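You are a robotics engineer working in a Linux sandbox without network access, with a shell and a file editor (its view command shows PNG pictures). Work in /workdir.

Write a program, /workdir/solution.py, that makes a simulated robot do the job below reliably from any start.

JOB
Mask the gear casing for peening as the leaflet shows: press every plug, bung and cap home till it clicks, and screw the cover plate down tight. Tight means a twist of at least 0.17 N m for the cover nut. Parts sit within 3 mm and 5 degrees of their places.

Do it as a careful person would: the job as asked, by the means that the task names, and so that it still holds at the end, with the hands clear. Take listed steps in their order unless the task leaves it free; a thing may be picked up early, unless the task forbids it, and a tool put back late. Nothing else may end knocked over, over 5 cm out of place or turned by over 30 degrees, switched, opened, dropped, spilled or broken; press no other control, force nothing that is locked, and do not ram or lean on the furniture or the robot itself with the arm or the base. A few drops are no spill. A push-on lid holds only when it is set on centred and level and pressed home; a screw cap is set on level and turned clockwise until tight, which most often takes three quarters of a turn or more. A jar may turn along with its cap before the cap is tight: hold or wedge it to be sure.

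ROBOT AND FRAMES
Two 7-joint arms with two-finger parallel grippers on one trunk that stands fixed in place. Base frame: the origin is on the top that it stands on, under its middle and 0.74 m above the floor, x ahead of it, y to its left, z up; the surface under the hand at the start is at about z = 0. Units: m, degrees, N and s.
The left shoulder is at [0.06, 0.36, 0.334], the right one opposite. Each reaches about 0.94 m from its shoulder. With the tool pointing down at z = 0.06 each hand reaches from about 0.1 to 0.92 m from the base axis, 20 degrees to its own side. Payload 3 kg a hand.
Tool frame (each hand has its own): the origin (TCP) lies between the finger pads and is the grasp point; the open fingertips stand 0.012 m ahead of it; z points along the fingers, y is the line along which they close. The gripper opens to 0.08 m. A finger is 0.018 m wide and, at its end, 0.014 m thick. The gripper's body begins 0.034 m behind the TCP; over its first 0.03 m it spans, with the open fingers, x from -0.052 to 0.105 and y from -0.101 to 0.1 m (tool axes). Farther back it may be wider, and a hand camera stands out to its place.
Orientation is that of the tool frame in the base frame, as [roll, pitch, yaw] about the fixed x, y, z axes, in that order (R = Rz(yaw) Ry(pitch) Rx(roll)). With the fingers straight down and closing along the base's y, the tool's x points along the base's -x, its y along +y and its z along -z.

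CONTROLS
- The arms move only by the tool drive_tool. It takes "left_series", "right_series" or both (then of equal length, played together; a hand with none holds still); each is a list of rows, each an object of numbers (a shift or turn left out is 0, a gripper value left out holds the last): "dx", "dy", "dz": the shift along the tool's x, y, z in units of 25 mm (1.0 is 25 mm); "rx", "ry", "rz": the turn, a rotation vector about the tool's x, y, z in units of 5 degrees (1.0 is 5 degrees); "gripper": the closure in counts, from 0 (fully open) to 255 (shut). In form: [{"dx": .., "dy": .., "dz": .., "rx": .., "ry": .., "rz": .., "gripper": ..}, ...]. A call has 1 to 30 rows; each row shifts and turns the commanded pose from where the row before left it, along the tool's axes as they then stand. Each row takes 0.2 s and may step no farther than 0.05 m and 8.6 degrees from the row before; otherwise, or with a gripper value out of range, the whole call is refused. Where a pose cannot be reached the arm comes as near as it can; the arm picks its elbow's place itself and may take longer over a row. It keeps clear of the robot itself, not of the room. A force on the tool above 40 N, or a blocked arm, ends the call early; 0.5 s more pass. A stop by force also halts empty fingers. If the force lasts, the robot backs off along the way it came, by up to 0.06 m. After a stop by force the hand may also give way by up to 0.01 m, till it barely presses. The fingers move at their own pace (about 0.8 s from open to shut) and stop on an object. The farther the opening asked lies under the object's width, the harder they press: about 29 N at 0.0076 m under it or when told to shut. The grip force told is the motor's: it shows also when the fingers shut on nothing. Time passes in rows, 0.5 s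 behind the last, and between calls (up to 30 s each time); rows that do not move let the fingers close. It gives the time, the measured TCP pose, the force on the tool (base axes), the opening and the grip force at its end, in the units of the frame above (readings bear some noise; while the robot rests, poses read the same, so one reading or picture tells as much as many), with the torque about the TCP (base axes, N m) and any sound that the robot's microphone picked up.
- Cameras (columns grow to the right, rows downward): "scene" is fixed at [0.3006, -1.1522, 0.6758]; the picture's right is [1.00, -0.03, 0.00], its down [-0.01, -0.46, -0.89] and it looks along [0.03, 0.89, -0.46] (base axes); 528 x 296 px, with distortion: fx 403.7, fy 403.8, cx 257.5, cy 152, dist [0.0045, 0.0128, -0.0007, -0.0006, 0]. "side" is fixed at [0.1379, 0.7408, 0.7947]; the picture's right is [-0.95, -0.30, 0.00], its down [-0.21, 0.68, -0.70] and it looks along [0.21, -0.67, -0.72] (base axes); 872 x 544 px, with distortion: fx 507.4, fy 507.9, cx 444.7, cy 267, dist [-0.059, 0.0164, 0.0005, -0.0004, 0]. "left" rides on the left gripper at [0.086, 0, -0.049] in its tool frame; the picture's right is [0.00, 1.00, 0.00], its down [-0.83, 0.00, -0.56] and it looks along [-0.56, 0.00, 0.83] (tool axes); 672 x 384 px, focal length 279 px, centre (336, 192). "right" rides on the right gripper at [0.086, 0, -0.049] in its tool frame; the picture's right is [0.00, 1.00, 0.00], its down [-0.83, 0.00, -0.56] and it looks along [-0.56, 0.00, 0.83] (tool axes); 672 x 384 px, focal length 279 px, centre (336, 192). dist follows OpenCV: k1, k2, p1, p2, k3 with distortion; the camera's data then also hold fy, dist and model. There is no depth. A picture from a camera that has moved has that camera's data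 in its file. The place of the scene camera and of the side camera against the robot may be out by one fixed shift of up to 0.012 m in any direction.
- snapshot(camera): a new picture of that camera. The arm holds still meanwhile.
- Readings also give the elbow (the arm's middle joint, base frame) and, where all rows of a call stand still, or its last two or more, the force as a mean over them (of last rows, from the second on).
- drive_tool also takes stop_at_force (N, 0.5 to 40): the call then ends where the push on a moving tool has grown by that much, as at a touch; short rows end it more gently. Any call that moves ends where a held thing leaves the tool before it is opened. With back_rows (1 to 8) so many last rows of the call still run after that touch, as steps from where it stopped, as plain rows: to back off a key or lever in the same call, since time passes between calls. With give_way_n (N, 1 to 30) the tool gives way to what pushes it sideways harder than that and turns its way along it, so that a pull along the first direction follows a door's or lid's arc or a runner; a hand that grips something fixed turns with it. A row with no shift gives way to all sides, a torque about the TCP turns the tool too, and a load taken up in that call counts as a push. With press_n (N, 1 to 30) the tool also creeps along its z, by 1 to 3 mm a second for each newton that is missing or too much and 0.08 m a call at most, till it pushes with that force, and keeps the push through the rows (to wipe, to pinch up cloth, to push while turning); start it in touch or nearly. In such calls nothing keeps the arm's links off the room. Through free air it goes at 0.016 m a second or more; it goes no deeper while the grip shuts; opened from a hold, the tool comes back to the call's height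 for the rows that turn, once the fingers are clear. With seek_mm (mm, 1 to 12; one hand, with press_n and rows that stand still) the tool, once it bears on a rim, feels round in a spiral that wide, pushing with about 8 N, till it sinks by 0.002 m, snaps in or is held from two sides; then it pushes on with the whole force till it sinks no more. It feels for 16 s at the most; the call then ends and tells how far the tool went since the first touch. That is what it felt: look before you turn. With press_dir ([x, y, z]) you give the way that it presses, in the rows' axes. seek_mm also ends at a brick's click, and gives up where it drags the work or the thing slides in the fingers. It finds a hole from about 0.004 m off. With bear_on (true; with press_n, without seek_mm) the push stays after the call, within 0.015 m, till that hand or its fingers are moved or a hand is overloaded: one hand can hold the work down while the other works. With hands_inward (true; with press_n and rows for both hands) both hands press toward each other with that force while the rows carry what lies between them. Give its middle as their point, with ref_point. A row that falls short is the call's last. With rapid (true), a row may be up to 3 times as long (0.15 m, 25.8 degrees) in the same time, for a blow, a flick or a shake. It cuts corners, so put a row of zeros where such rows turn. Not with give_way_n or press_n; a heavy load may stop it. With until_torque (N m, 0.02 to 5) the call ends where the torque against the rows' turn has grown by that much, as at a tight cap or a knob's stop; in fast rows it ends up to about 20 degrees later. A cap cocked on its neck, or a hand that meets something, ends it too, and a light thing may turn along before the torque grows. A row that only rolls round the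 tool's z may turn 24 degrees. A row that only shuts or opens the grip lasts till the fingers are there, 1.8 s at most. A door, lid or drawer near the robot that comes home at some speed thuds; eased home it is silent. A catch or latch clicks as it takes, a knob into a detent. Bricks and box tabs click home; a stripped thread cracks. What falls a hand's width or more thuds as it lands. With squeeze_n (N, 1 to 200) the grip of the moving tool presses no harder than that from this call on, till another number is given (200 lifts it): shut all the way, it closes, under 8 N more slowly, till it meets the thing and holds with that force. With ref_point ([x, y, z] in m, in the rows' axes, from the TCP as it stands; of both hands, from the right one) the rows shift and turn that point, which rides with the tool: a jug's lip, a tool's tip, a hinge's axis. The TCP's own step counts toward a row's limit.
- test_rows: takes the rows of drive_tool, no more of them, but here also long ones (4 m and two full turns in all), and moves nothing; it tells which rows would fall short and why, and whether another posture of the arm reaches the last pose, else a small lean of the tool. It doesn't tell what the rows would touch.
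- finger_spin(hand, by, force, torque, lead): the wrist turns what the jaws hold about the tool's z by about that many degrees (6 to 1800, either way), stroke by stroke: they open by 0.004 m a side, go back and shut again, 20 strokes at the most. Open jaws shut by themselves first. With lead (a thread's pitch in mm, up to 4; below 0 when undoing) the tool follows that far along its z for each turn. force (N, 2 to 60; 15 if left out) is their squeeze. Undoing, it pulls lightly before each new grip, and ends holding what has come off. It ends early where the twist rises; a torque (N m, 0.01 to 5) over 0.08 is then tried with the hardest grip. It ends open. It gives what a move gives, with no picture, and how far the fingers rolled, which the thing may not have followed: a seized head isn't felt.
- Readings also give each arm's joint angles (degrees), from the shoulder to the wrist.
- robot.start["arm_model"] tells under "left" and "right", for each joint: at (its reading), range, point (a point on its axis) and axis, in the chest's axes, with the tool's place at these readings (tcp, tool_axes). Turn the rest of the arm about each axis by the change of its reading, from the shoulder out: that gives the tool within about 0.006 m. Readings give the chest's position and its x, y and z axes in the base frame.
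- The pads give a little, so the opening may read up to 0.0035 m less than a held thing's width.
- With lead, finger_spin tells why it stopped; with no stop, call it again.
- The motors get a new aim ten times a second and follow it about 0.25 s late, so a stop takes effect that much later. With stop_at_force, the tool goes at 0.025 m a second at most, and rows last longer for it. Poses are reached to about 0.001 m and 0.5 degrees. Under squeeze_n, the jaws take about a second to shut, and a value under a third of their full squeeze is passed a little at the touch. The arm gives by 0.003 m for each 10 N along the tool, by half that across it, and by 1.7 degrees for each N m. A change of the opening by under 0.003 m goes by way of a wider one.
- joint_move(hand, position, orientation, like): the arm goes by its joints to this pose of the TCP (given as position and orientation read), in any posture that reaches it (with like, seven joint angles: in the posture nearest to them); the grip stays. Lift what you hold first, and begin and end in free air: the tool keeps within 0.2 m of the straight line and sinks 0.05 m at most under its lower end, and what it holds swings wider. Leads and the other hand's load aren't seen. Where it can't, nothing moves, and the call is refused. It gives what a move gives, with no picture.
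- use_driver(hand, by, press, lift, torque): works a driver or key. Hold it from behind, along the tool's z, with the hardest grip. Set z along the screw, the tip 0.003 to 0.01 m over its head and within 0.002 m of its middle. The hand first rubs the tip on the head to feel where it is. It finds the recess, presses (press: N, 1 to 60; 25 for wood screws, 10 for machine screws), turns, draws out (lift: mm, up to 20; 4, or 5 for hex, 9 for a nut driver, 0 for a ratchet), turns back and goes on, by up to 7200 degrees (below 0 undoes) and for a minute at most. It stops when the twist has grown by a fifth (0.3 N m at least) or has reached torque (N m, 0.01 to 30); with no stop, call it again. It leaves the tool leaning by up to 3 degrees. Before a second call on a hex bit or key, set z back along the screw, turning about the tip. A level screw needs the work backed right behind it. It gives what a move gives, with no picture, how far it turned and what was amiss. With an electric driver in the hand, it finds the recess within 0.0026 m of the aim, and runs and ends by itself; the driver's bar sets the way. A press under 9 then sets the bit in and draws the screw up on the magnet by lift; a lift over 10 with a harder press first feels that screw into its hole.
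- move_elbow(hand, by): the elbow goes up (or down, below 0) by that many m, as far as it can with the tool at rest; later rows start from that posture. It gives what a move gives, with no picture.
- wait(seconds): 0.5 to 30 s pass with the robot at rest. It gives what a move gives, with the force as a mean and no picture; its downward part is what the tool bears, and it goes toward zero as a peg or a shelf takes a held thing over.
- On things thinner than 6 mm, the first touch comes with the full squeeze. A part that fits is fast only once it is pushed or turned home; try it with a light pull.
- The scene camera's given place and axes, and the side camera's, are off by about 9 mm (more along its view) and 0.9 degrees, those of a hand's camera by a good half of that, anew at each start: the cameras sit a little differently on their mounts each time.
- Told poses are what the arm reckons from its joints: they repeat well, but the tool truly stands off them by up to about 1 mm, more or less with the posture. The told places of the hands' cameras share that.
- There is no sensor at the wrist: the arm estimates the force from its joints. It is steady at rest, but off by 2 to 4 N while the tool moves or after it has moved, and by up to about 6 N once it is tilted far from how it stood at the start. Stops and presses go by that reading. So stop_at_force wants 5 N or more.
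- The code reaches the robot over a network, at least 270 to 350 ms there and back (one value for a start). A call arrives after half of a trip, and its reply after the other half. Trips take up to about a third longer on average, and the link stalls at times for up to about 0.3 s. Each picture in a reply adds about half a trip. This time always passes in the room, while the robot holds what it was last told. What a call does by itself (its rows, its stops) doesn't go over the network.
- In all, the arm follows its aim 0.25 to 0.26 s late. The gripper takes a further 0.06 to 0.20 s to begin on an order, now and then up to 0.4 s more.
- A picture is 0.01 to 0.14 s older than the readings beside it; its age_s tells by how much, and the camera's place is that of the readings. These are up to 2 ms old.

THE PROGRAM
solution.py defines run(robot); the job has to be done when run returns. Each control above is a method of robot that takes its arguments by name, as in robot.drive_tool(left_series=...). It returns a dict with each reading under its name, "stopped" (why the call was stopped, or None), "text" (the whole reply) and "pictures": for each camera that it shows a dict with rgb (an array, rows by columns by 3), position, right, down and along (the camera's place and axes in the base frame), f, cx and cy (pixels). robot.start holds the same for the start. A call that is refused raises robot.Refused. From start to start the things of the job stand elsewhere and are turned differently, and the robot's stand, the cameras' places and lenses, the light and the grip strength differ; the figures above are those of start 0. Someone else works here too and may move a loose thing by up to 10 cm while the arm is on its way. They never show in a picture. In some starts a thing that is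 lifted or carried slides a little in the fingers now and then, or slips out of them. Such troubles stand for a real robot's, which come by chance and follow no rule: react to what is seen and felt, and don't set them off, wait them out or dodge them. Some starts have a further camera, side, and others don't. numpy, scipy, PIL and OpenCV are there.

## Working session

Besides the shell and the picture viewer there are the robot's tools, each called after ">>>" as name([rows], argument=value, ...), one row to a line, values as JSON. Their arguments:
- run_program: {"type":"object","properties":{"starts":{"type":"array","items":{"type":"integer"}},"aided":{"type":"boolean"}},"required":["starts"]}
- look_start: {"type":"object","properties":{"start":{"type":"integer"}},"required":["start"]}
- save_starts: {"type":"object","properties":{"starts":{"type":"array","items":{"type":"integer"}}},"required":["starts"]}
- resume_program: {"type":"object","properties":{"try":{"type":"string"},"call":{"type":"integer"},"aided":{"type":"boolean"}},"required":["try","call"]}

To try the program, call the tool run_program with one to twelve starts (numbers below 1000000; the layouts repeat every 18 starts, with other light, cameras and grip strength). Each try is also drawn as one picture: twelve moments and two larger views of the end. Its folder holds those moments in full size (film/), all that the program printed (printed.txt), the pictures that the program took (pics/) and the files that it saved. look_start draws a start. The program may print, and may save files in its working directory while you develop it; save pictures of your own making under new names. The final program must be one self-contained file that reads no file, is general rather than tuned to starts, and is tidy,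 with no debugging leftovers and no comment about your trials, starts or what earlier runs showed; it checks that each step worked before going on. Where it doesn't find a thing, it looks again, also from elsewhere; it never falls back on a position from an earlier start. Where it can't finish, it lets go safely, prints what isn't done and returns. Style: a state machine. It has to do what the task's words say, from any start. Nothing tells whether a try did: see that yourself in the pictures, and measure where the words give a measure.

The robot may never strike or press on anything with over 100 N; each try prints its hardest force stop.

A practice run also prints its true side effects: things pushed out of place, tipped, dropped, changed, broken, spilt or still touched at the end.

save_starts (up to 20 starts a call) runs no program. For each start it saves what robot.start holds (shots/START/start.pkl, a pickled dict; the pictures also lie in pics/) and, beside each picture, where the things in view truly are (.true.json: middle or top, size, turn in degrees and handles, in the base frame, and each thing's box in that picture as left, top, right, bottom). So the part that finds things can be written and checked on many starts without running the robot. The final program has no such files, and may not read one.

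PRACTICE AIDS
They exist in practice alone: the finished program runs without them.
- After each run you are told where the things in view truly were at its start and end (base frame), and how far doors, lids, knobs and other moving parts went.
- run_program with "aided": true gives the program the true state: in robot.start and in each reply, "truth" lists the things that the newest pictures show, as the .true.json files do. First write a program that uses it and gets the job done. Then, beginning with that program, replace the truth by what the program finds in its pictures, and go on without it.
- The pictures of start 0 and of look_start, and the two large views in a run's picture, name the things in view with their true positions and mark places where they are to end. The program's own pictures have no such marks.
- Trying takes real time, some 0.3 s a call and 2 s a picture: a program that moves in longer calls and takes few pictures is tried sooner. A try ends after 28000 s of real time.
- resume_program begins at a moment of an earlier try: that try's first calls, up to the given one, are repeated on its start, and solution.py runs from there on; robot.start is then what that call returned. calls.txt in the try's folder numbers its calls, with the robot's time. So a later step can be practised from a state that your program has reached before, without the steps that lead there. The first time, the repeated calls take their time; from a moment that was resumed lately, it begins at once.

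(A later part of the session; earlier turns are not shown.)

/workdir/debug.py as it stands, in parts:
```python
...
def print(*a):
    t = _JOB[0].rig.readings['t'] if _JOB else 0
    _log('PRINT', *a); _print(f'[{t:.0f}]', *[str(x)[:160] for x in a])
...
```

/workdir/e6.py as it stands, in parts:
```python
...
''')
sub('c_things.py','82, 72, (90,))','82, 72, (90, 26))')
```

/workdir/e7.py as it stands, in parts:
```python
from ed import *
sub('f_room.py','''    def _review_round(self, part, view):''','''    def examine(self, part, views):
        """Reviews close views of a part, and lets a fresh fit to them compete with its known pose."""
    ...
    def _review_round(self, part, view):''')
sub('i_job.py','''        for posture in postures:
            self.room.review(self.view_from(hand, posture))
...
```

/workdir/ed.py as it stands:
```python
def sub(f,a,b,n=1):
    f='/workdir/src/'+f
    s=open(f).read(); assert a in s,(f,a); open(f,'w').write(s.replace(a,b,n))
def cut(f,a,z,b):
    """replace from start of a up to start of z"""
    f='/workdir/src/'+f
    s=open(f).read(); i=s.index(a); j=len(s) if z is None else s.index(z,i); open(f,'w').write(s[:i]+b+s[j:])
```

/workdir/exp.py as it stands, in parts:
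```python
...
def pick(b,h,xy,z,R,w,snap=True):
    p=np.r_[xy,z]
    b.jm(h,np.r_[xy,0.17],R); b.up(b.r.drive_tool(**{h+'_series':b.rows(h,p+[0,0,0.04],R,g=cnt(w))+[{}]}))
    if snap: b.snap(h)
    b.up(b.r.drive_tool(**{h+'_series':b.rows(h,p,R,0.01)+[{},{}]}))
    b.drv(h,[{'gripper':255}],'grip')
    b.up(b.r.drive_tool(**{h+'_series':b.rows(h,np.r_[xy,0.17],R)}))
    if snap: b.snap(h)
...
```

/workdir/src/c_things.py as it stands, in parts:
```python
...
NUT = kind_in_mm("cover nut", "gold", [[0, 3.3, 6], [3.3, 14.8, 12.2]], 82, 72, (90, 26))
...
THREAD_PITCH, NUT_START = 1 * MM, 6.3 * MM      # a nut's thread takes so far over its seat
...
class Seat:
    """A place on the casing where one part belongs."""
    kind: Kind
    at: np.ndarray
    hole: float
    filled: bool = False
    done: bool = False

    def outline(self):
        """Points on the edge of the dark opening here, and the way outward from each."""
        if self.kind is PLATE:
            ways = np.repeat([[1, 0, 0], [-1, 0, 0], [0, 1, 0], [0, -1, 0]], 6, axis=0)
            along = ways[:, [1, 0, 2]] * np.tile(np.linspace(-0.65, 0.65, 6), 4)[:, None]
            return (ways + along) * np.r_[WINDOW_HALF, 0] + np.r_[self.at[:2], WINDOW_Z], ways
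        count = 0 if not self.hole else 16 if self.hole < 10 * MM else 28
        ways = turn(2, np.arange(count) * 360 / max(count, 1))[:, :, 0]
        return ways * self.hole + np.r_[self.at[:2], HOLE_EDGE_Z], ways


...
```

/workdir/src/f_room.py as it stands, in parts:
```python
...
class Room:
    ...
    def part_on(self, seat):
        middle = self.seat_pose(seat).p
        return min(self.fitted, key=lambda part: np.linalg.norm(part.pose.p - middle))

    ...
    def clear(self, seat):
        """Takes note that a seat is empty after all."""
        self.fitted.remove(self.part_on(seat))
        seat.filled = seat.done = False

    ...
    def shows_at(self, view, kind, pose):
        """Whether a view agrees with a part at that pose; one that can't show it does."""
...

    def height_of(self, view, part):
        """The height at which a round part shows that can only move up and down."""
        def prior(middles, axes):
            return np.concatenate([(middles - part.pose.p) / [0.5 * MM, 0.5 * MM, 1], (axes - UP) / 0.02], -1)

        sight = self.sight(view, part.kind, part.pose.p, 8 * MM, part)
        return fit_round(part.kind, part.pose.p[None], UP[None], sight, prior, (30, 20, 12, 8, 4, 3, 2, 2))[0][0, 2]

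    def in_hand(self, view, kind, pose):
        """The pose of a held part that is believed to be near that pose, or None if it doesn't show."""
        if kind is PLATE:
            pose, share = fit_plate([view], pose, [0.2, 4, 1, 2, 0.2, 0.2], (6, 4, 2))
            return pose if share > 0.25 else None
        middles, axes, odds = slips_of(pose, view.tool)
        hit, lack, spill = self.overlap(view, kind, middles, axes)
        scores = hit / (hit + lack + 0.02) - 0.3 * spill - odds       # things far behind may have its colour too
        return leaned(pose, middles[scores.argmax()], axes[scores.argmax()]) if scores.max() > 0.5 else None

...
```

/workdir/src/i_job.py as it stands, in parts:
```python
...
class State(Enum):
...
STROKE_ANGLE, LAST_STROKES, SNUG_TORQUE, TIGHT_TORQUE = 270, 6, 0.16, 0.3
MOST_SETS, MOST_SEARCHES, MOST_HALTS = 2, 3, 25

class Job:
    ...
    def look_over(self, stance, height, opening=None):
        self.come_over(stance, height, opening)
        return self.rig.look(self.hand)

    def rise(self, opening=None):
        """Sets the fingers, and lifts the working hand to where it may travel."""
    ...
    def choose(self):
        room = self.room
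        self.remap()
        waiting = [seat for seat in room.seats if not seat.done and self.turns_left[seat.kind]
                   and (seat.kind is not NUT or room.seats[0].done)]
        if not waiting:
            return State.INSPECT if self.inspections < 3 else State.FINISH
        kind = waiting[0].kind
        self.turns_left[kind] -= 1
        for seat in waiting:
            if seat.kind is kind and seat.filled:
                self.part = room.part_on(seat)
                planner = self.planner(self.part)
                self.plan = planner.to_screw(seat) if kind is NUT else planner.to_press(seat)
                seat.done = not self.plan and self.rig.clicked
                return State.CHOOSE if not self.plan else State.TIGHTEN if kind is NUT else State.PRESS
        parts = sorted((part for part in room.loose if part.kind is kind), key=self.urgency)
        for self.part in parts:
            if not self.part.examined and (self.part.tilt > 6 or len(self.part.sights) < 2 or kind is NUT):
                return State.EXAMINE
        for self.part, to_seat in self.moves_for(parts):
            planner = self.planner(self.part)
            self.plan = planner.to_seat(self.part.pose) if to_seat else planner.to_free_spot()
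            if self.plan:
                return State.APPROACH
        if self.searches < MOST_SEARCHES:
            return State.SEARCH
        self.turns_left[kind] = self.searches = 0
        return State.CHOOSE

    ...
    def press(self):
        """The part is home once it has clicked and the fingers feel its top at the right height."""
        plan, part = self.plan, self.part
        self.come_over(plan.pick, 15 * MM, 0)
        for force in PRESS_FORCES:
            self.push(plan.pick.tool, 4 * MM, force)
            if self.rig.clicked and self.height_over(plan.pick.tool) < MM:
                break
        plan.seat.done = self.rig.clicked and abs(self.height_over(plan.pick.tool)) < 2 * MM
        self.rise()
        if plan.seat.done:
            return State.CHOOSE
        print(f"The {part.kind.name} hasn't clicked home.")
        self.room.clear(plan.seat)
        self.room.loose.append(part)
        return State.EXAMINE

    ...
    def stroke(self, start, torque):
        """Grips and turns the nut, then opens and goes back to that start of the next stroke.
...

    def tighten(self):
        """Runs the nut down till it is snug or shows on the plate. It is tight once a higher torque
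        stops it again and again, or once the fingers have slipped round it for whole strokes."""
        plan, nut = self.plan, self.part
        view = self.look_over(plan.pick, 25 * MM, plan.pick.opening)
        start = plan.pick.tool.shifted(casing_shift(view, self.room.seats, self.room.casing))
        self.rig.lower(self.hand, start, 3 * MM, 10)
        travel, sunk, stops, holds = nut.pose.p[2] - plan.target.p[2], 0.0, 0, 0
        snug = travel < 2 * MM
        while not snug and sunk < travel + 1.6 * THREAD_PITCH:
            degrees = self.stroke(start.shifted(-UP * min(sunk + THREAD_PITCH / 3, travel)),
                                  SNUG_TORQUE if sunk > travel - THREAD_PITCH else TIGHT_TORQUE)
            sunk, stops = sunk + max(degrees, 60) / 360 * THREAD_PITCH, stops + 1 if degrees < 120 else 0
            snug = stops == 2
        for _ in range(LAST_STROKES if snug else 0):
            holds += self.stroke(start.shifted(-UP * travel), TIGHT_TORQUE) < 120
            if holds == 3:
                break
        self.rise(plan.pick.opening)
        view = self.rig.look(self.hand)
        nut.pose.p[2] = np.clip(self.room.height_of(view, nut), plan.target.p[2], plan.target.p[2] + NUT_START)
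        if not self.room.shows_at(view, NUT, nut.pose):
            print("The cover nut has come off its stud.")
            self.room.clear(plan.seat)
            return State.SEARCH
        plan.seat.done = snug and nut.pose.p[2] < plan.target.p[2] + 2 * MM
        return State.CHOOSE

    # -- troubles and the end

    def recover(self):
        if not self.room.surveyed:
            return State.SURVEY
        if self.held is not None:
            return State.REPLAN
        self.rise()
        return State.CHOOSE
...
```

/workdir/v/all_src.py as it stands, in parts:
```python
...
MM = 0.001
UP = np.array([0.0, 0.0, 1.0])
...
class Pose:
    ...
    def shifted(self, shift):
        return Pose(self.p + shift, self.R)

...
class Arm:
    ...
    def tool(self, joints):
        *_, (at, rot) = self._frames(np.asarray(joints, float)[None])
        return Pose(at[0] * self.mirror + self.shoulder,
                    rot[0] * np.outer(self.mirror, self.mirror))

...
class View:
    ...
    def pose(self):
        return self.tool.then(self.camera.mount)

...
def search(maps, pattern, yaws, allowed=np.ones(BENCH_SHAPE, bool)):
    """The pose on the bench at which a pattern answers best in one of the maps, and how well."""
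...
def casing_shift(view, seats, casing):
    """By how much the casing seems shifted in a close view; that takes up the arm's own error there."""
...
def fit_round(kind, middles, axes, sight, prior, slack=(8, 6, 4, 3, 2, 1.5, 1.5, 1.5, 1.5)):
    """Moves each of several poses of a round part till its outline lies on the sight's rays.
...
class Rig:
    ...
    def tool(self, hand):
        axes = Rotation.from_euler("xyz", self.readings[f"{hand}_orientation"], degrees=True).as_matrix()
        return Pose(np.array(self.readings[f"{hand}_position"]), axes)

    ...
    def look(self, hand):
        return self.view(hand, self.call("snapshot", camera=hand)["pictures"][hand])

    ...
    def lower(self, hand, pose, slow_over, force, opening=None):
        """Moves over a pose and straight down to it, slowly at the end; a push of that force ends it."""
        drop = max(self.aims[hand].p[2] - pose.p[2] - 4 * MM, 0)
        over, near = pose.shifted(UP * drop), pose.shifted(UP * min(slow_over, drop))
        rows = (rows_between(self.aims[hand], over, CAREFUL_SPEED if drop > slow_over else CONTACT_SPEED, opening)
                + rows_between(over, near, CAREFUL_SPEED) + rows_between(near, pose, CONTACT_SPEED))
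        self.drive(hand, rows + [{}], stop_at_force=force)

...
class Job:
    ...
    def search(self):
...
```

```bash
cd /workdir && cat > t50.py <<'E'
import glob,re,collections,numpy as np,sys
S=collections.defaultdict(list)
for f in sorted(glob.glob('runs/%s_start*/log.txt'%sys.argv[1])):
    L=open(f).read().split('\n')
    for i,l in enumerate(L):
        if l.startswith('PRESS '):
            k=l[6:]; j=i+1; last=None; true=None; fail=False; snap=False;n=0
            while j<len(L) and (L[j].startswith(' ') or L[j].startswith('PRINT')):
                if 'stop_at_force' in L[j]:
                    m=re.search(r' e \[\s*(\S+)\s+(\S+)\s+([^\s\]]+)\s*\].*stop_at_force\': (\d+)',L[j]); n+=1
                    last=float(m[3])-0.27*int(m[4]); snap|='snap' in L[j]
                if 'TRUE' in L[j]: true=re.search(r'\[\s*(\S+)\s+(\S+)\s+([^\s\]]+)\s*\] tilt (\S+)',L[j]).groups()
                if 'PRINT' in L[j]: fail=True
                j+=1
            if last is not None and true: S[k,float(true[2])].append((round(last,1),f.split('/')[1],fail,snap,n,true[3]))
for k in sorted(S):
    a=np.array([x[0] for x in S[k]]); print(k,len(a),np.percentile(a,[0,10,50,90,100]),'fail',sum(x[2] for x in S[k]),'late snap',sum(x[3] for x in S[k]),'tilts',collections.Counter(x[5] for x in S[k]))
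    if len(a)<14: print('    ',S[k])
E
python3 t50.py '02[5-7]'
```

```text
('large bung', 69.0) 33 [-0.5   0.4   0.6   0.98  1.3 ] fail 0 late snap 0 tilts Counter({'0': 33})
('small bung', 69.0) 33 [0.1  0.42 0.6  1.   1.3 ] fail 0 late snap 0 tilts Counter({'0': 33})
('small plug', 69.0) 197 [-1.1  0.1  0.4  0.8  1.4] fail 0 late snap 0 tilts Counter({'0': 136, '1': 51, '2': 10})
('stud cap', 67.0) 128 [-0.7  0.3  0.6  0.9  1.3] fail 0 late snap 5 tilts Counter({'0': 128})
('stud cap', 69.0) 7 [1.4  1.58 1.8  2.18 2.3 ] fail 3 late snap 6 tilts Counter({'0': 7})
     [(1.7, '025_start52', False, False, 2, '0'), (2.1, '026_start53', True, True, 2, '0'), (1.4, '026_start56', False, True, 2, '0'), (1.8, '026_start58', False, True, 2, '0'), (2.0, '027_start103', True, True, 2, '0'), (1.7, '027_start106', False, True, 2, '0'), (2.3, '027_start109', True, True, 2, '0')]
('wide plug', 69.0) 66 [-0.6   0.15  0.4   0.7   1.1 ] fail 0 late snap 0 tilts Counter({'0': 52, '1': 14})
```

```bash
cd /workdir && cp -r src v/src_ctx11 && python3 - <<'E'
from ed import *
sub('c_things.py',"""    done: bool = False

""","""    done: bool = False
    tries: int = 0         # to press or screw its part home

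""")
sub('i_job.py',"MOST_SETS, MOST_SEARCHES, MOST_HALTS = 2, 3, 25","MOST_SETS, MOST_TRIES, MOST_SEARCHES, MOST_HALTS = 2, 5, 3, 25")
sub('i_job.py',"""        waiting = [seat for seat in room.seats if not seat.done and self.turns_left[seat.kind]
                   and (seat.kind is not NUT or room.seats[0].done)]""","""        waiting = [seat for seat in room.seats if not seat.done and seat.tries < MOST_TRIES
                   and self.turns_left[seat.kind] and (seat.kind is not NUT or room.seats[0].done)]""")
sub('i_job.py',"""                self.part = room.part_on(seat)
""","""                seat.tries += 1
                self.part = room.part_on(seat)
""")
sub('i_job.py',"""        if plan.seat.done:
            return State.CHOOSE
        print(f"The {part""","""        if plan.seat.done or plan.seat.tries == MOST_TRIES:
            return State.CHOOSE
        print(f"The {part""")
cut('i_job.py',"    def tighten(self):","    # -- troubles",'''    def tighten(self):
        """Runs the nut down till it is snug or shows on the plate. It is tight once a higher torque
        stops it again and again, or once the fingers have slipped round it for whole strokes."""
        plan, nut, home = self.plan, self.part, self.plan.target
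        view = self.look_over(plan.pick, 25 * MM, plan.pick.opening)
        start = plan.pick.tool.shifted(casing_shift(view, self.room.seats, self.room.casing))
        self.rig.lower(self.hand, start, 3 * MM, 10)
        travel, sunk, stops, holds = nut.pose.p[2] - home.p[2], 0.0, 0, 0
        while stops < 2 and sunk < travel + 1.6 * THREAD_PITCH:
            degrees = self.stroke(start.shifted(-UP * min(sunk + THREAD_PITCH / 3, travel)),
                                  SNUG_TORQUE if sunk > travel - THREAD_PITCH else TIGHT_TORQUE)
            sunk, stops = sunk + max(degrees, 60) / 360 * THREAD_PITCH, stops + 1 if degrees < 120 else 0
        snug = stops == 2 or travel < NUT_START / 2
        for _ in range(LAST_STROKES if snug else 0):
            holds += self.stroke(start.shifted(-UP * travel), TIGHT_TORQUE) < 120
            if holds == 3:
                break
        self.rise(plan.pick.opening)
        view = self.rig.look(self.hand)
        nut.pose.p[2] = home.p[2] + np.clip(self.room.height_of(view, nut) - home.p[2], 0, NUT_START)
        if not self.room.shows_at(view, NUT, nut.pose):
            print("The cover nut has come off its stud.")
            self.room.clear(plan.seat)
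            return State.SEARCH
        plan.seat.done = snug and nut.pose.p[2] - home.p[2] < NUT_START / 2
        return State.CHOOSE

''')
cut('f_room.py',"    def height_of(self, view, part):","    def in_hand",'''    def height_of(self, view, part):
        """The height at which a round part shows that can only move up and down on the casing."""
        middle = part.pose.p + casing_shift(view, self.seats, self.casing)

        def prior(middles, axes):
            return np.concatenate([(middles - middle) / [0.5 * MM, 0.5 * MM, 1], (axes - UP) / 0.02], -1)

        sight = self.sight(view, part.kind, middle, 8 * MM, part)
        return fit_round(part.kind, middle[None], UP[None], sight, prior, (30, 20, 12, 8, 4, 3, 2, 2))[0][0, 2]

''')
E
grep -n "stroke (" runs/027_start10[0-9]/log.txt | awk -F'[/:]' '{print $2, $5}' | sed 's/ *stroke//' | awk '{a[$1]=a[$1] $2 $3} END{for(k in a) print k, substr(a[k],1,420)}' | sed 's/,0.3)/ /g; s/,0.16)/s /g; s/(//g' | sort; cat src/g_plan.py
```

```text
027_start100 270 270 270 270 270 270 270 270 27s 2s 3 6 9 3 6 9 138 17 41 15 10 0 3 4 12 15 18 20 5 6 10 14 14 19 3 7 11 18 10 7 16 -1 3 4 8 12 13 13 23 11 9 12 14 17,
027_start101 270 270 270 270 270 270 270 270 33s 4s 10 6 99 270 270 270 270 270 270 270 270 21s 2s 61 60 29 
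027_start102 270 270 270 270 270 270 270 270 23s 3s 270 4 6 7 270 270 270 270 270 270 270 270 28s 0s 8 42 75 
027_start103 270 270 270 270 270 270 270 270 28s 4s 270 67 135 100 132 270 270 270 270 270 270 270 270 270 16s 10s 59 53 86 
027_start104 270 270 270 270 270 270 270 270 23s 270s 2s 3s 60 185 32 31 270 270 270 270 270 270 270 270 27s 2s 9 7 8 
027_start105 270 270 270 270 270 270 270 270 24s 1s 270 141 270 129 188 270 270 270 270 270 270 270 270 270 27s 6s 99 270 47 47 
027_start106 270 270 270 270 270 270 270 270 14s 5s 204 270 4 11 30 270 270 270 270 270 270 270 270 11s 10s 197 141 24 201 270 270 
027_start107 270 270 270 270 270 270 270 270 36s 5s 8 10 41 270 270 270 270 270 270 270 270 17s 16s 25 21 34 
027_start108 270 270 270 270 270 270 270 270 29s 1s 4 7 4 270 270 270 270 270 270 270 270 21s 4s 32 7 70 
027_start109 270 270 270 270 270 270 270 270 32s 4s 104 17 5 270 270 270 270 270 270 270 270 35s 10s 101 270 197 78 170 29 


# --------------------------------------------------------------- planning

TRAVEL_HEIGHTS = (0.15, 0.21, 0.28)
LOOK_HEIGHT = 0.05          # how far over its goal the hand stops to look
PARKED = np.array([-140.0, 9, 86, 120, -9, 58, -20])      # the shoulder is turned to leave room by the foot
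COLUMN, WRIST, PALM = slice(0, 7), slice(16, None), slice(25, None)   # groups of the arm's balls
STROKE_START = {"left": 85, "right": -175}     # of the last joint, for screwing
SPACE_CELL = 10 * MM
PAD_HALF = np.array([8.5, 1, 11.5]) * MM
# Where on the pads a pinched point may lie, and what it costs to have it near their edge.
PAD_SPOTS = MM * np.array([[x, 0, z] for x in (-7, -3.5, 0, 3.5, 7) for z in np.arange(-5, 10.1, 1.25)])
PAD_COSTS = ((PAD_SPOTS / PAD_HALF) ** 4).sum(1) * 2
# From tight to roomy: play round the fingers and under them, round the body and under it,
# and how much wider than the part the fingers open (mm); then the cost of having no more room.
# The first is only for fetching a part out of a tight corner.
PLAYS = ((0, 0.0, 2, 0, 6, 7.0), (0, 0.7, 4, 2, 8, 2.5), (2, 0.9, 5, 3, 10, 0.8), (3, 1.1, 7, 6, 14, 0.3),
         (6, 1.3, 10, 10, 18, 0.0))
BODY_SKIN = np.vstack([box_skin(low, high, 7 * MM) for low, high in HAND_BOXES])


def gaps(balls, radii, others, other_radii):
    """For each posture, the least gap between two sets of balls."""
    apart = np.linalg.norm(balls[:, :, None] - others[..., None, :, :], axis=-1)
    return (apart - radii[:, None] - other_radii).min((1, 2))


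@lru_cache
def finger_skin(shut, wide):
    """Points round the space that the fingers sweep between two openings."""
    slices = []
    for z in np.arange(12, -38, -2) * MM:
        half, inner, outer = (np.interp(-z, -FINGER_SHAPE[:, 0], column) for column in FINGER_SHAPE.T[1:])
        points = box_skin(np.array([-half, shut / 2 + inner, z - MM]), np.array([half, wide / 2 + outer, z]), 2 * MM)
        rim = (abs(points[:, 0]) == half) | np.isin(points[:, 1], (points[:, 1].min(), points[:, 1].max()))
        slices.append(points[(points[:, 2] == z) & (rim | (not slices))])
    return np.vstack([np.vstack(slices) * [1, side, 1] for side in (-1, 1)])


def span_of(kind, tool, breadth=PAD_HALF[0] + 2 * MM):
    """How wide the part is between the fingers, for a pose of the tool in its frame."""
    x, y, z = tool.local(skin_of(kind)).T
    return 2 * abs(y[(abs(x) < breadth) & (z < 14.5 * MM)]).max()


@dataclass
class Grip:
    """A way to hold a part: the tool's pose in the part's frame."""
    cost: float
    tilt: float
    tool: Pose


@lru_cache
def grips_of(kind):
    """The grips on a part's handle, the best first: straight, centred and along much of it."""
    low, high, _ = kind.handle - kind.length / 2
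    line = np.outer(np.arange(low + MM / 4, high, MM / 2), UP)
    facing, grips = flat_pose(0, 0, 90 * (kind is PLATE)), []
    for tilt, side, rise in product(range(-70, 71, 7), np.arange(-12, 13, 1.5), np.arange(7.6, 30, 1.5)):
        tool = facing.then(Pose(np.array([side * MM, 0, low + rise * MM]), pointing_down(0, tilt)))
        held = (abs(tool.local(line)) < PAD_HALF).all(1).sum() / 2
        if held > 5 and (kind is PLATE or span_of(kind, tool) < kind.width + MM):
            grips.append(Grip((tilt / 55) ** 2 + 0.6 * bool(tilt) + abs(side) / 10 + 14 / held, tilt, tool))
    return sorted(grips, key=lambda grip: grip.cost)


def pinches_of(part):
    """Orientations in which the fingers can close on a part where it lies, with their costs, the best first."""
    options = []
    for yaw, tilt, roll in product(range(0, 360, 10), range(-40, 66, 5), (0, -5, 5, -10, 10, -15, 15)):
        axes = pointing_down(yaw) @ turn(0, roll) @ turn(1, tilt)
        skew = (2.5 * np.degrees(np.arccos(min(abs(axes[:, 1] @ part.pose.R[:, 0]), 1))) if part.kind is PLATE
                else abs(90 - angle_between(axes[:, 1], part.axis)) * (2.5 if part.tilt < 45 else 1))
        if skew < 46 or part.kind is not PLATE and part.tilt > 45:
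            askew = min(skew / 22, 2 + abs(90 - skew) / 60)      # end to end holds too
            options.append(((tilt / 55) ** 2 + askew ** 2 + abs(roll) / 20, tilt, axes))
    return sorted(options, key=lambda option: option[0])


def anchors_of(kind):
    """Points within a part on which the pads can close."""
    if kind is PLATE:
        return MM * np.array([[0, y, 2.5] for y in range(-40, 41, 10)])
    return np.outer(np.linspace(-1, 1, 6) * (kind.length / 2 - 3.5 * MM), UP)


def spins_of(kind):
    """The turns about a part's axis in which it can be gripped."""
    return turn(2, (0, 180) if kind is PLATE else np.arange(0, 360, 15))


@dataclass
class Stance:
    """Where a hand works, how wide it opens there, and the posture above it from which it comes down."""
    cost: float
    tool: Pose
    opening: float
    above: np.ndarray


@dataclass
class Plan:
    """How one part gets to a seat, or to a free spot if there is no seat."""
    cost: float
    hand: str
    part: Part
    seat: Seat
    target: Pose
    pick: Stance
    place: Stance


class Space:
    """The free space of the arms, over a height map; the arm that doesn't work stands parked."""

    def __init__(self, arms, heights):
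        self.arms, self.heights = arms, heights
        step = round(SPACE_CELL / MM)
        coarse = heights.reshape(heights.shape[0] // step, step, -1, step).max((1, 3))
        self.distance = distance_transform_edt(np.arange(0, 0.7, SPACE_CELL) > coarse[..., None], SPACE_CELL)

    def clearance(self, hand, joints, other=PARKED, travelling=True):
        """For each posture, how much more room it leaves than it must.

        The hand itself counts only in travel; at work, the planner fits its true shape in.
        """
        arm, second = self.arms[hand], self.arms[other_hand(hand)]
        balls = arm.balls(joints)
        cells = (balls - np.r_[BENCH[0] + SPACE_CELL / 2, 0]) / SPACE_CELL
        room = map_coordinates(self.distance, cells.transpose(2, 0, 1), order=1, mode="nearest") - BALL_RADIUS
        room[:, PALM] = np.minimum(room, balls[..., 2] - BALL_RADIUS - 0.05)[:, PALM] - 0.015
        moving = slice(8, None if travelling else PALM.start)
        fixed = np.vstack([arm.foot, MAST_BALLS, second.foot])
        for each in (arm, second):
            beside = np.linalg.norm(balls[..., :2] - each.shoulder[:2], axis=-1) - FOOT_RADIUS
            room = np.minimum(room, np.hypot(np.maximum(beside, 0), np.maximum(balls[..., 2] - FOOT_TOP, 0)) - BALL_RADIUS)
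        return np.min([room[:, moving].min(1) - 0.014,
                       gaps(balls[:, moving], BALL_RADIUS[moving], fixed[:, :3], fixed[:, 3]) - 0.021,
                       gaps(balls[:, 8:], BALL_RADIUS[8:], second.balls(other)[0], BALL_RADIUS) - 0.027,
                       gaps(balls[:, WRIST], BALL_RADIUS[WRIST], balls[:, COLUMN], BALL_RADIUS[COLUMN]) - 0.021], 0)

    def posture(self, hand, tool, near, exits=None):
        """The easiest posture for a pose and its cost, or None.

        With exits, it is the posture at one of those points from which the hand can come down to the pose.
        """
        arm = self.arms[hand]
        low, margin = arm.postures(tool)
        low, margin = low[margin > 5], margin[margin > 5]
        efforts = ((low[:, 2] / 80) ** 2 + (low[:, 4] / 90) ** 2 + np.maximum(20 - margin, 0) / 10
                   + np.maximum(25 - abs(low[:, 5]), 0) / 15 + np.maximum(100 - low[:, 3], 0) / 50)
        for point in (exits or [tool.p]) if len(low) else ():
            high, margin = arm.postures(Pose(point, tool.R))
            high = high[margin > 5]
            changes = np.linalg.norm(high[:, None] - low, axis=2)
            follows, change = changes.argmin(1), changes.min(1)
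            costs = efforts[follows] + change / 100 + abs(high - near).max(1) / 400
            order = [i for i in costs.argsort() if change[i] < 50]
            for some in (order[:8], order[8::2]):
                spare = self.clearance(hand, low[follows[some]], travelling=False) if some else np.zeros(0)
                if (spare > 0).any():
                    spare = np.minimum(spare, self.clearance(hand, high[some]))
                    totals = np.where(spare > 0, costs[some] + np.maximum(0.025 - spare, 0) / 0.02, np.inf)
                    if totals.min() < np.inf:
                        return high[some[totals.argmin()]], totals.min()
        return None, np.inf

    def route(self, hand, start, goal, other):
        """Postures that lead from one to another by straight moves of the joints, or None."""
        least = min(0.0, *self.clearance(hand, np.array([start, goal]), other)) - 0.004

        def free(a, b):
            way = np.linspace(a, b, int(abs(a - b).max() / 3) + 2)
            return all(self.clearance(hand, some, other).min() > least for some in (way[::5], way))

        if free(start, goal):
            return [goal]
        arm, random = self.arms[hand], np.random.default_rng(0)
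        for spread in (6, 12, 24, 40):
            stops = start + np.outer(random.random(120), goal - start) + random.normal(0, spread, (120, 7))
            stops = np.clip(stops, arm.low + 8, arm.high - 8)
            stops = stops[self.clearance(hand, stops, other) > 0.015]
            stops = sorted(stops, key=lambda stop: np.linalg.norm(stop - start) + np.linalg.norm(stop - goal))[:30]
            firsts = [stop for stop in stops if free(start, stop)]
            lasts = [stop for stop in stops if free(stop, goal)]
            for first, last in sorted(product(firsts, lasts), key=lambda pair: np.linalg.norm(pair[0] - pair[1]))[:40]:
                if free(first, last):
                    return [first, goal] if first is last else [first, last, goal]
        return None

    def viewpoints(self, point, joints):
        """A hand, and two of its postures from which its camera sees a point from different sides."""
        options = []
        for hand in HANDS:
            found = []
            for yaw, height in product(range(0, 360, 30), TRAVEL_HEIGHTS):
                back = 0.6 * (height - point[2]) - 0.06
                tool = Pose(np.r_[point[:2], height] - turn(2, yaw)[:, 0] * back, pointing_down(yaw))
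                posture, cost = self.posture(hand, tool, joints[hand])
                found.append((cost + 10 * height, yaw, posture))
            options += [(a[0] + b[0] + 2 * abs(np.cos(np.radians(a[1] - b[1]))), hand, [a[2], b[2]])
                        for a, b in combinations(found, 2) if a[1] != b[1]]
        cost, hand, postures = min(options, key=lambda option: option[0])
        return hand, postures if cost < np.inf else []


class Planner:
    """Chooses hand, grip and postures for one part; it shuns stances that have failed."""

    def __init__(self, space, room, part, joints, failed):
        self.space, self.room, self.part, self.joints, self.failed = space, room, part, joints, failed
        heights = room.heights(without=part)
        stamp(heights, flat_pose(0, 0, 0), MAST_SHAPE)
        for arm in space.arms.values():
            stamp(heights, flat_pose(*arm.shoulder[:2], 0), FOOT_SHAPE)
        self.widened = [heights.astype(np.float16)]          # by 0 to 10 mm
        for shape in (cv2.MORPH_RECT, cv2.MORPH_CROSS) * 5:
            heights = cv2.dilate(heights, cv2.getStructuringElement(shape, (3, 3)))
            self.widened.append(heights.astype(np.float16))
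        self._postures = {}

    def play(self, positions, rotations, width):
        """For poses of the tool, which of PLAYS it has on its way straight down; else -1."""
        levels, alive = np.full(len(positions), -1), np.nonzero(rotations[:, 2, 2] < -0.3)[0]
        for level, (beside, under, around, below, wider, _) in enumerate(PLAYS):
            fingers = finger_skin(self.part.kind.width, width + wider * MM)
            for stride, (skin, play, drop) in product((23, 1), ((fingers, beside, under), (BODY_SKIN, around, below))):
                if not len(alive):
                    return levels
                points = skin[::stride] @ rotations[alive].transpose(0, 2, 1) + positions[alive, None]
                alive = alive[(points[..., 2] - self.widened[play][cells_of(points)]).min(1) > drop * MM]
            levels[alive] = level
        return levels

    def exits(self, tool, outward):
        """Points at which the hand may leave a pose: straight up, or slanting away from an arm's foot."""
        points = [np.r_[tool.p[:2], height] for height in TRAVEL_HEIGHTS]
        for point in (points[0] + outward * way for way in (0.05, 0.1) if outward.any()):
            line = np.linspace(tool.p + UP * LOOK_HEIGHT, point, 5) - UP * 0.025
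            if (self.play(line, np.array([tool.R] * 5), self.part.kind.width) > 0).all():
                points.append(point)
        return points

    def stance(self, hand, tool, level, width):
        """The stance at a pose that has that play. Postures are shared among poses near each other."""
        outward = min(((tool.p - arm.shoulder) * [1, 1, 0] for arm in self.space.arms.values()), key=np.linalg.norm)
        cramped = np.linalg.norm(outward) < 0.22
        key = (hand, *np.rint(tool.p / (0.008 if cramped else 0.04)), *np.rint(tool.R.ravel() * 20))
        if key not in self._postures:
            exits = self.exits(tool, unit(outward) * cramped)
            self._postures[key] = self.space.posture(hand, tool, self.joints[hand], exits)
        above, effort = self._postures[key]
        *_, wider, cost = PLAYS[level]
        cost += 3 * sum(other == hand and np.linalg.norm(pose.p - tool.p) < 0.02
                        and turn_between(pose.R, tool.R) < 20 for other, pose in self.failed) ** 2
        return Stance(cost + effort, tool, min(width + wider * MM, FULL_OPENING), above)

    def stances(self, hands, pose, grip, like=None):
        """For each hand that has one, its best stance with that grip on the part at a pose.

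        If `like` is given, only stances that are turned about as that pose count.
        """
        frames, width = pose.R @ spins_of(self.part.kind), self.part.kind.width
        if like is not None:
            frames = frames[turn_between(frames @ grip.tool.R, like.R) < 17]
        positions, rotations = frames @ grip.tool.p + pose.p, frames @ grip.tool.R
        levels, best = self.play(positions, rotations, width), {}
        for hand, spin in product(hands, np.argsort(-levels, kind="stable")[:(levels > 0).sum()]):
            bound = best[hand].cost if hand in best else np.inf
            if PLAYS[levels[spin]][-1] + 0.25 < bound:
                stance = self.stance(hand, Pose(positions[spin], rotations[spin]), levels[spin], width)
                if stance.cost < bound:
                    best[hand] = stance
        return best

    def to_seat(self, pose, hands=HANDS, like=None):
        """The best plan to bring the part from a pose to a free seat, or None."""
        best, enough, tried = None, np.inf, Counter()
        for grip in grips_of(self.part.kind):
            if grip.cost > enough:
                break
            hopeful = tried[grip.tilt] < 6 and abs(angle_between(pose.R[:, 2], UP) - abs(grip.tilt)) < 62
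            picks = self.stances(hands, pose, grip, like) if hopeful else {}
            tried[grip.tilt] += bool(picks)
            for _, seat, target in self.free_seats:
                bound = best.cost - grip.cost - 0.25 if best else np.inf
                able = [hand for hand in picks if picks[hand].cost < bound]
                for hand, place in (self.stances(able, target, grip) if able else {}).items():
                    cost = grip.cost + picks[hand].cost + place.cost
                    if not best or cost < best.cost:
                        best = Plan(cost, hand, self.part, seat, target, picks[hand], place)
                        enough = (grip.cost + cost - 1.2) / 2
        return best

    def pinch(self, hands, axes):
        """For each hand that has one, its best stance for a pinch in that orientation."""
        part, options = self.part, []
        for anchor in anchors_of(part.kind):
            tool = Pose(part.pose.place(anchor), axes)
            width = 2 * MM * np.ceil(span_of(part.kind, part.pose.inverse().then(tool), 16 * MM) / (2 * MM))
            positions = tool.place(-PAD_SPOTS)
            levels = self.play(positions, np.broadcast_to(axes, (len(positions), 3, 3)), width)
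            costs = PAD_COSTS + np.linalg.norm(anchor) / part.kind.length
            options += [(costs[i] + PLAYS[levels[i]][-1], costs[i], positions[i], levels[i], width)
                        for i in np.nonzero(levels >= 0)[0]]
        best = {}
        for hand, (_, cost, position, level, width) in product(hands, sorted(options, key=lambda o: o[0])[:24]):
            stance = None if hand in best else self.stance(hand, Pose(position, axes), level, width)
            if stance and stance.cost < np.inf:
                best[hand] = replace(stance, cost=stance.cost + cost)
        return best

    def to_free_spot(self, hands=HANDS, like=None):
        """The best plan to pinch the part in any way and put it on a free spot, or None."""
        return self.pinch_to(self.resting_poses, hands, like) or self.pinch_to(self.tumbling_poses, hands, like)

    def pinch_to(self, targets, hands, like):
        best, enough, tried = None, np.inf, Counter()
        for cost, tilt, axes in pinches_of(self.part):
            if cost > enough:
                break
            if tried[tilt] > 2 or like is not None and turn_between(axes, like.R) > 17:
                continue
            for hand, pick in self.pinch(hands, axes).items():
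                tried[tilt] += 1
                plan = self.put_down(hand, squared(pick.tool.inverse().then(self.part.pose), self.part.kind), targets)
                if plan and (not best or cost + pick.cost + plan.cost < best.cost):
                    best = replace(plan, cost=cost + pick.cost + plan.cost, pick=pick)
                    enough = cost + (pick.cost + plan.cost - 1.5) / 2
        return best

    def put_down(self, hand, held, targets):
        """The best plan to bring the part, held like that, to one of the targets (cost, seat, pose); or None."""
        grip, best = Grip(0, 0, held.inverse()), None
        for cost, seat, target in targets:
            place = None if best and cost + 0.5 > best.cost else self.stances([hand], target, grip).get(hand)
            if place and (not best or cost + place.cost < best.cost):
                best = Plan(cost + place.cost, hand, self.part, seat, target, None, place)
        return best

    def to_screw(self, seat):
        """A plan to grip the nut on this seat from straight above, at the start of a stroke; or None."""
        plans = []
        for hand, yaw in product(HANDS, range(0, 360, 10)):
            tool = Pose(self.part.pose.p + UP * (16 * MM - NUT.length / 2), pointing_down(yaw))
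            stance = self.stance(hand, tool, 2, NUT.width)
            if stance.cost < np.inf:
                cost = stance.cost + abs(stance.above[6] - STROKE_START[hand]) / 30
                plans.append(Plan(cost, hand, self.part, seat, self.room.seat_pose(seat), stance, stance))
        return min(plans, key=lambda plan: plan.cost, default=None)

    def to_press(self, seat):
        """A plan to set the shut fingers on top of the part on this seat, from straight above; or None."""
        grip = Grip(0, 0, Pose(UP * (self.part.kind.length / 2 + FINGER_SHAPE[0, 0]), TOOL_DOWN))
        return min((Plan(stance.cost + abs(stance.above - self.joints[hand]).max() / 40, hand, self.part, seat,
                         self.part.pose, stance, stance)
                    for hand, stance in self.stances(HANDS, self.part.pose, grip).items()),
                   key=lambda plan: plan.cost, default=None)

    @cached_property
    def free_seats(self):
        return [(0, seat, self.room.seat_pose(seat)) for seat in self.room.seats
                if seat.kind is self.part.kind and not seat.filled]

    @cached_property
    def free_spots(self):
        """An open stretch of the mat before each arm."""
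        taken = (self.widened[0][::10, ::10] > 0) | self.room.barred[::10, ::10]
        open_by = np.minimum(distance_transform_edt(~taken) * 10 * MM, 0.11).ravel()
        spots = BENCH[0] + np.indices(taken.shape).reshape(2, -1).T * 10 * MM
        return [spots[np.argmax(open_by - 0.25 * np.hypot(spots[:, 0] - 0.42, (spots[:, 1] - 0.25 * arm.side) / 2))]
                for arm in self.space.arms.values()]

    def over(self, spot, axis, height):
        return pose_along([*spot, lowest_of(self.part.kind, axis) + height], axis)

    @cached_property
    def resting_poses(self):
        """Targets in which the part rests on a free spot, by what it costs to go on from there."""
        kind, targets = self.part.kind, []
        for spot, axis in product(self.free_spots, resting_axes(kind)[:9 if kind.lying and self.part.tilt > 45 else 1]):
            target = self.over(spot, axis, 0.5 * MM)
            onward = self.to_seat(target)
            targets.append((onward.cost if onward else 25, target))
        least = min(cost for cost, _ in targets)
        return sorted(((cost - least, None, target) for cost, target in targets), key=lambda target: target[0])

    @cached_property
    def tumbling_poses(self):
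        """Targets just over a free spot from which the part settles by itself; upside down comes last."""
        return [(height / 2 + 12 * (tilts[0] > 110), None, self.over(spot, turn(2, yaw) @ turn(1, tilt)[:, 2], height * MM))
                for tilts, height in product(((100, 70, 40, 10), (135, 165)), (3, 8, 14))
                for tilt, spot, yaw in product(tilts, self.free_spots, range(0, 360, 45))]
```

```bash
cd /workdir && ./build.sh dev && python3 -m pyflakes solution.py | head; cat build.sh
```

```text
2442 solution.py
#!/bin/bash
# build.sh            final program;  build.sh dev [stop states]   with logging
cd /workdir
if [ "$1" = dev ]; then (cat src/*.py; echo "_STOP='$2'.split()"; cat debug.py; cat extra.py 2>/dev/null) > solution.py; else cat src/*.py > solution.py; fi
python3 -c "import ast;ast.parse(open('solution.py').read())" && python3 -m pyflakes solution.py 2>/dev/null; wc -l solution.py
python3.13: No module named pyflakes
```

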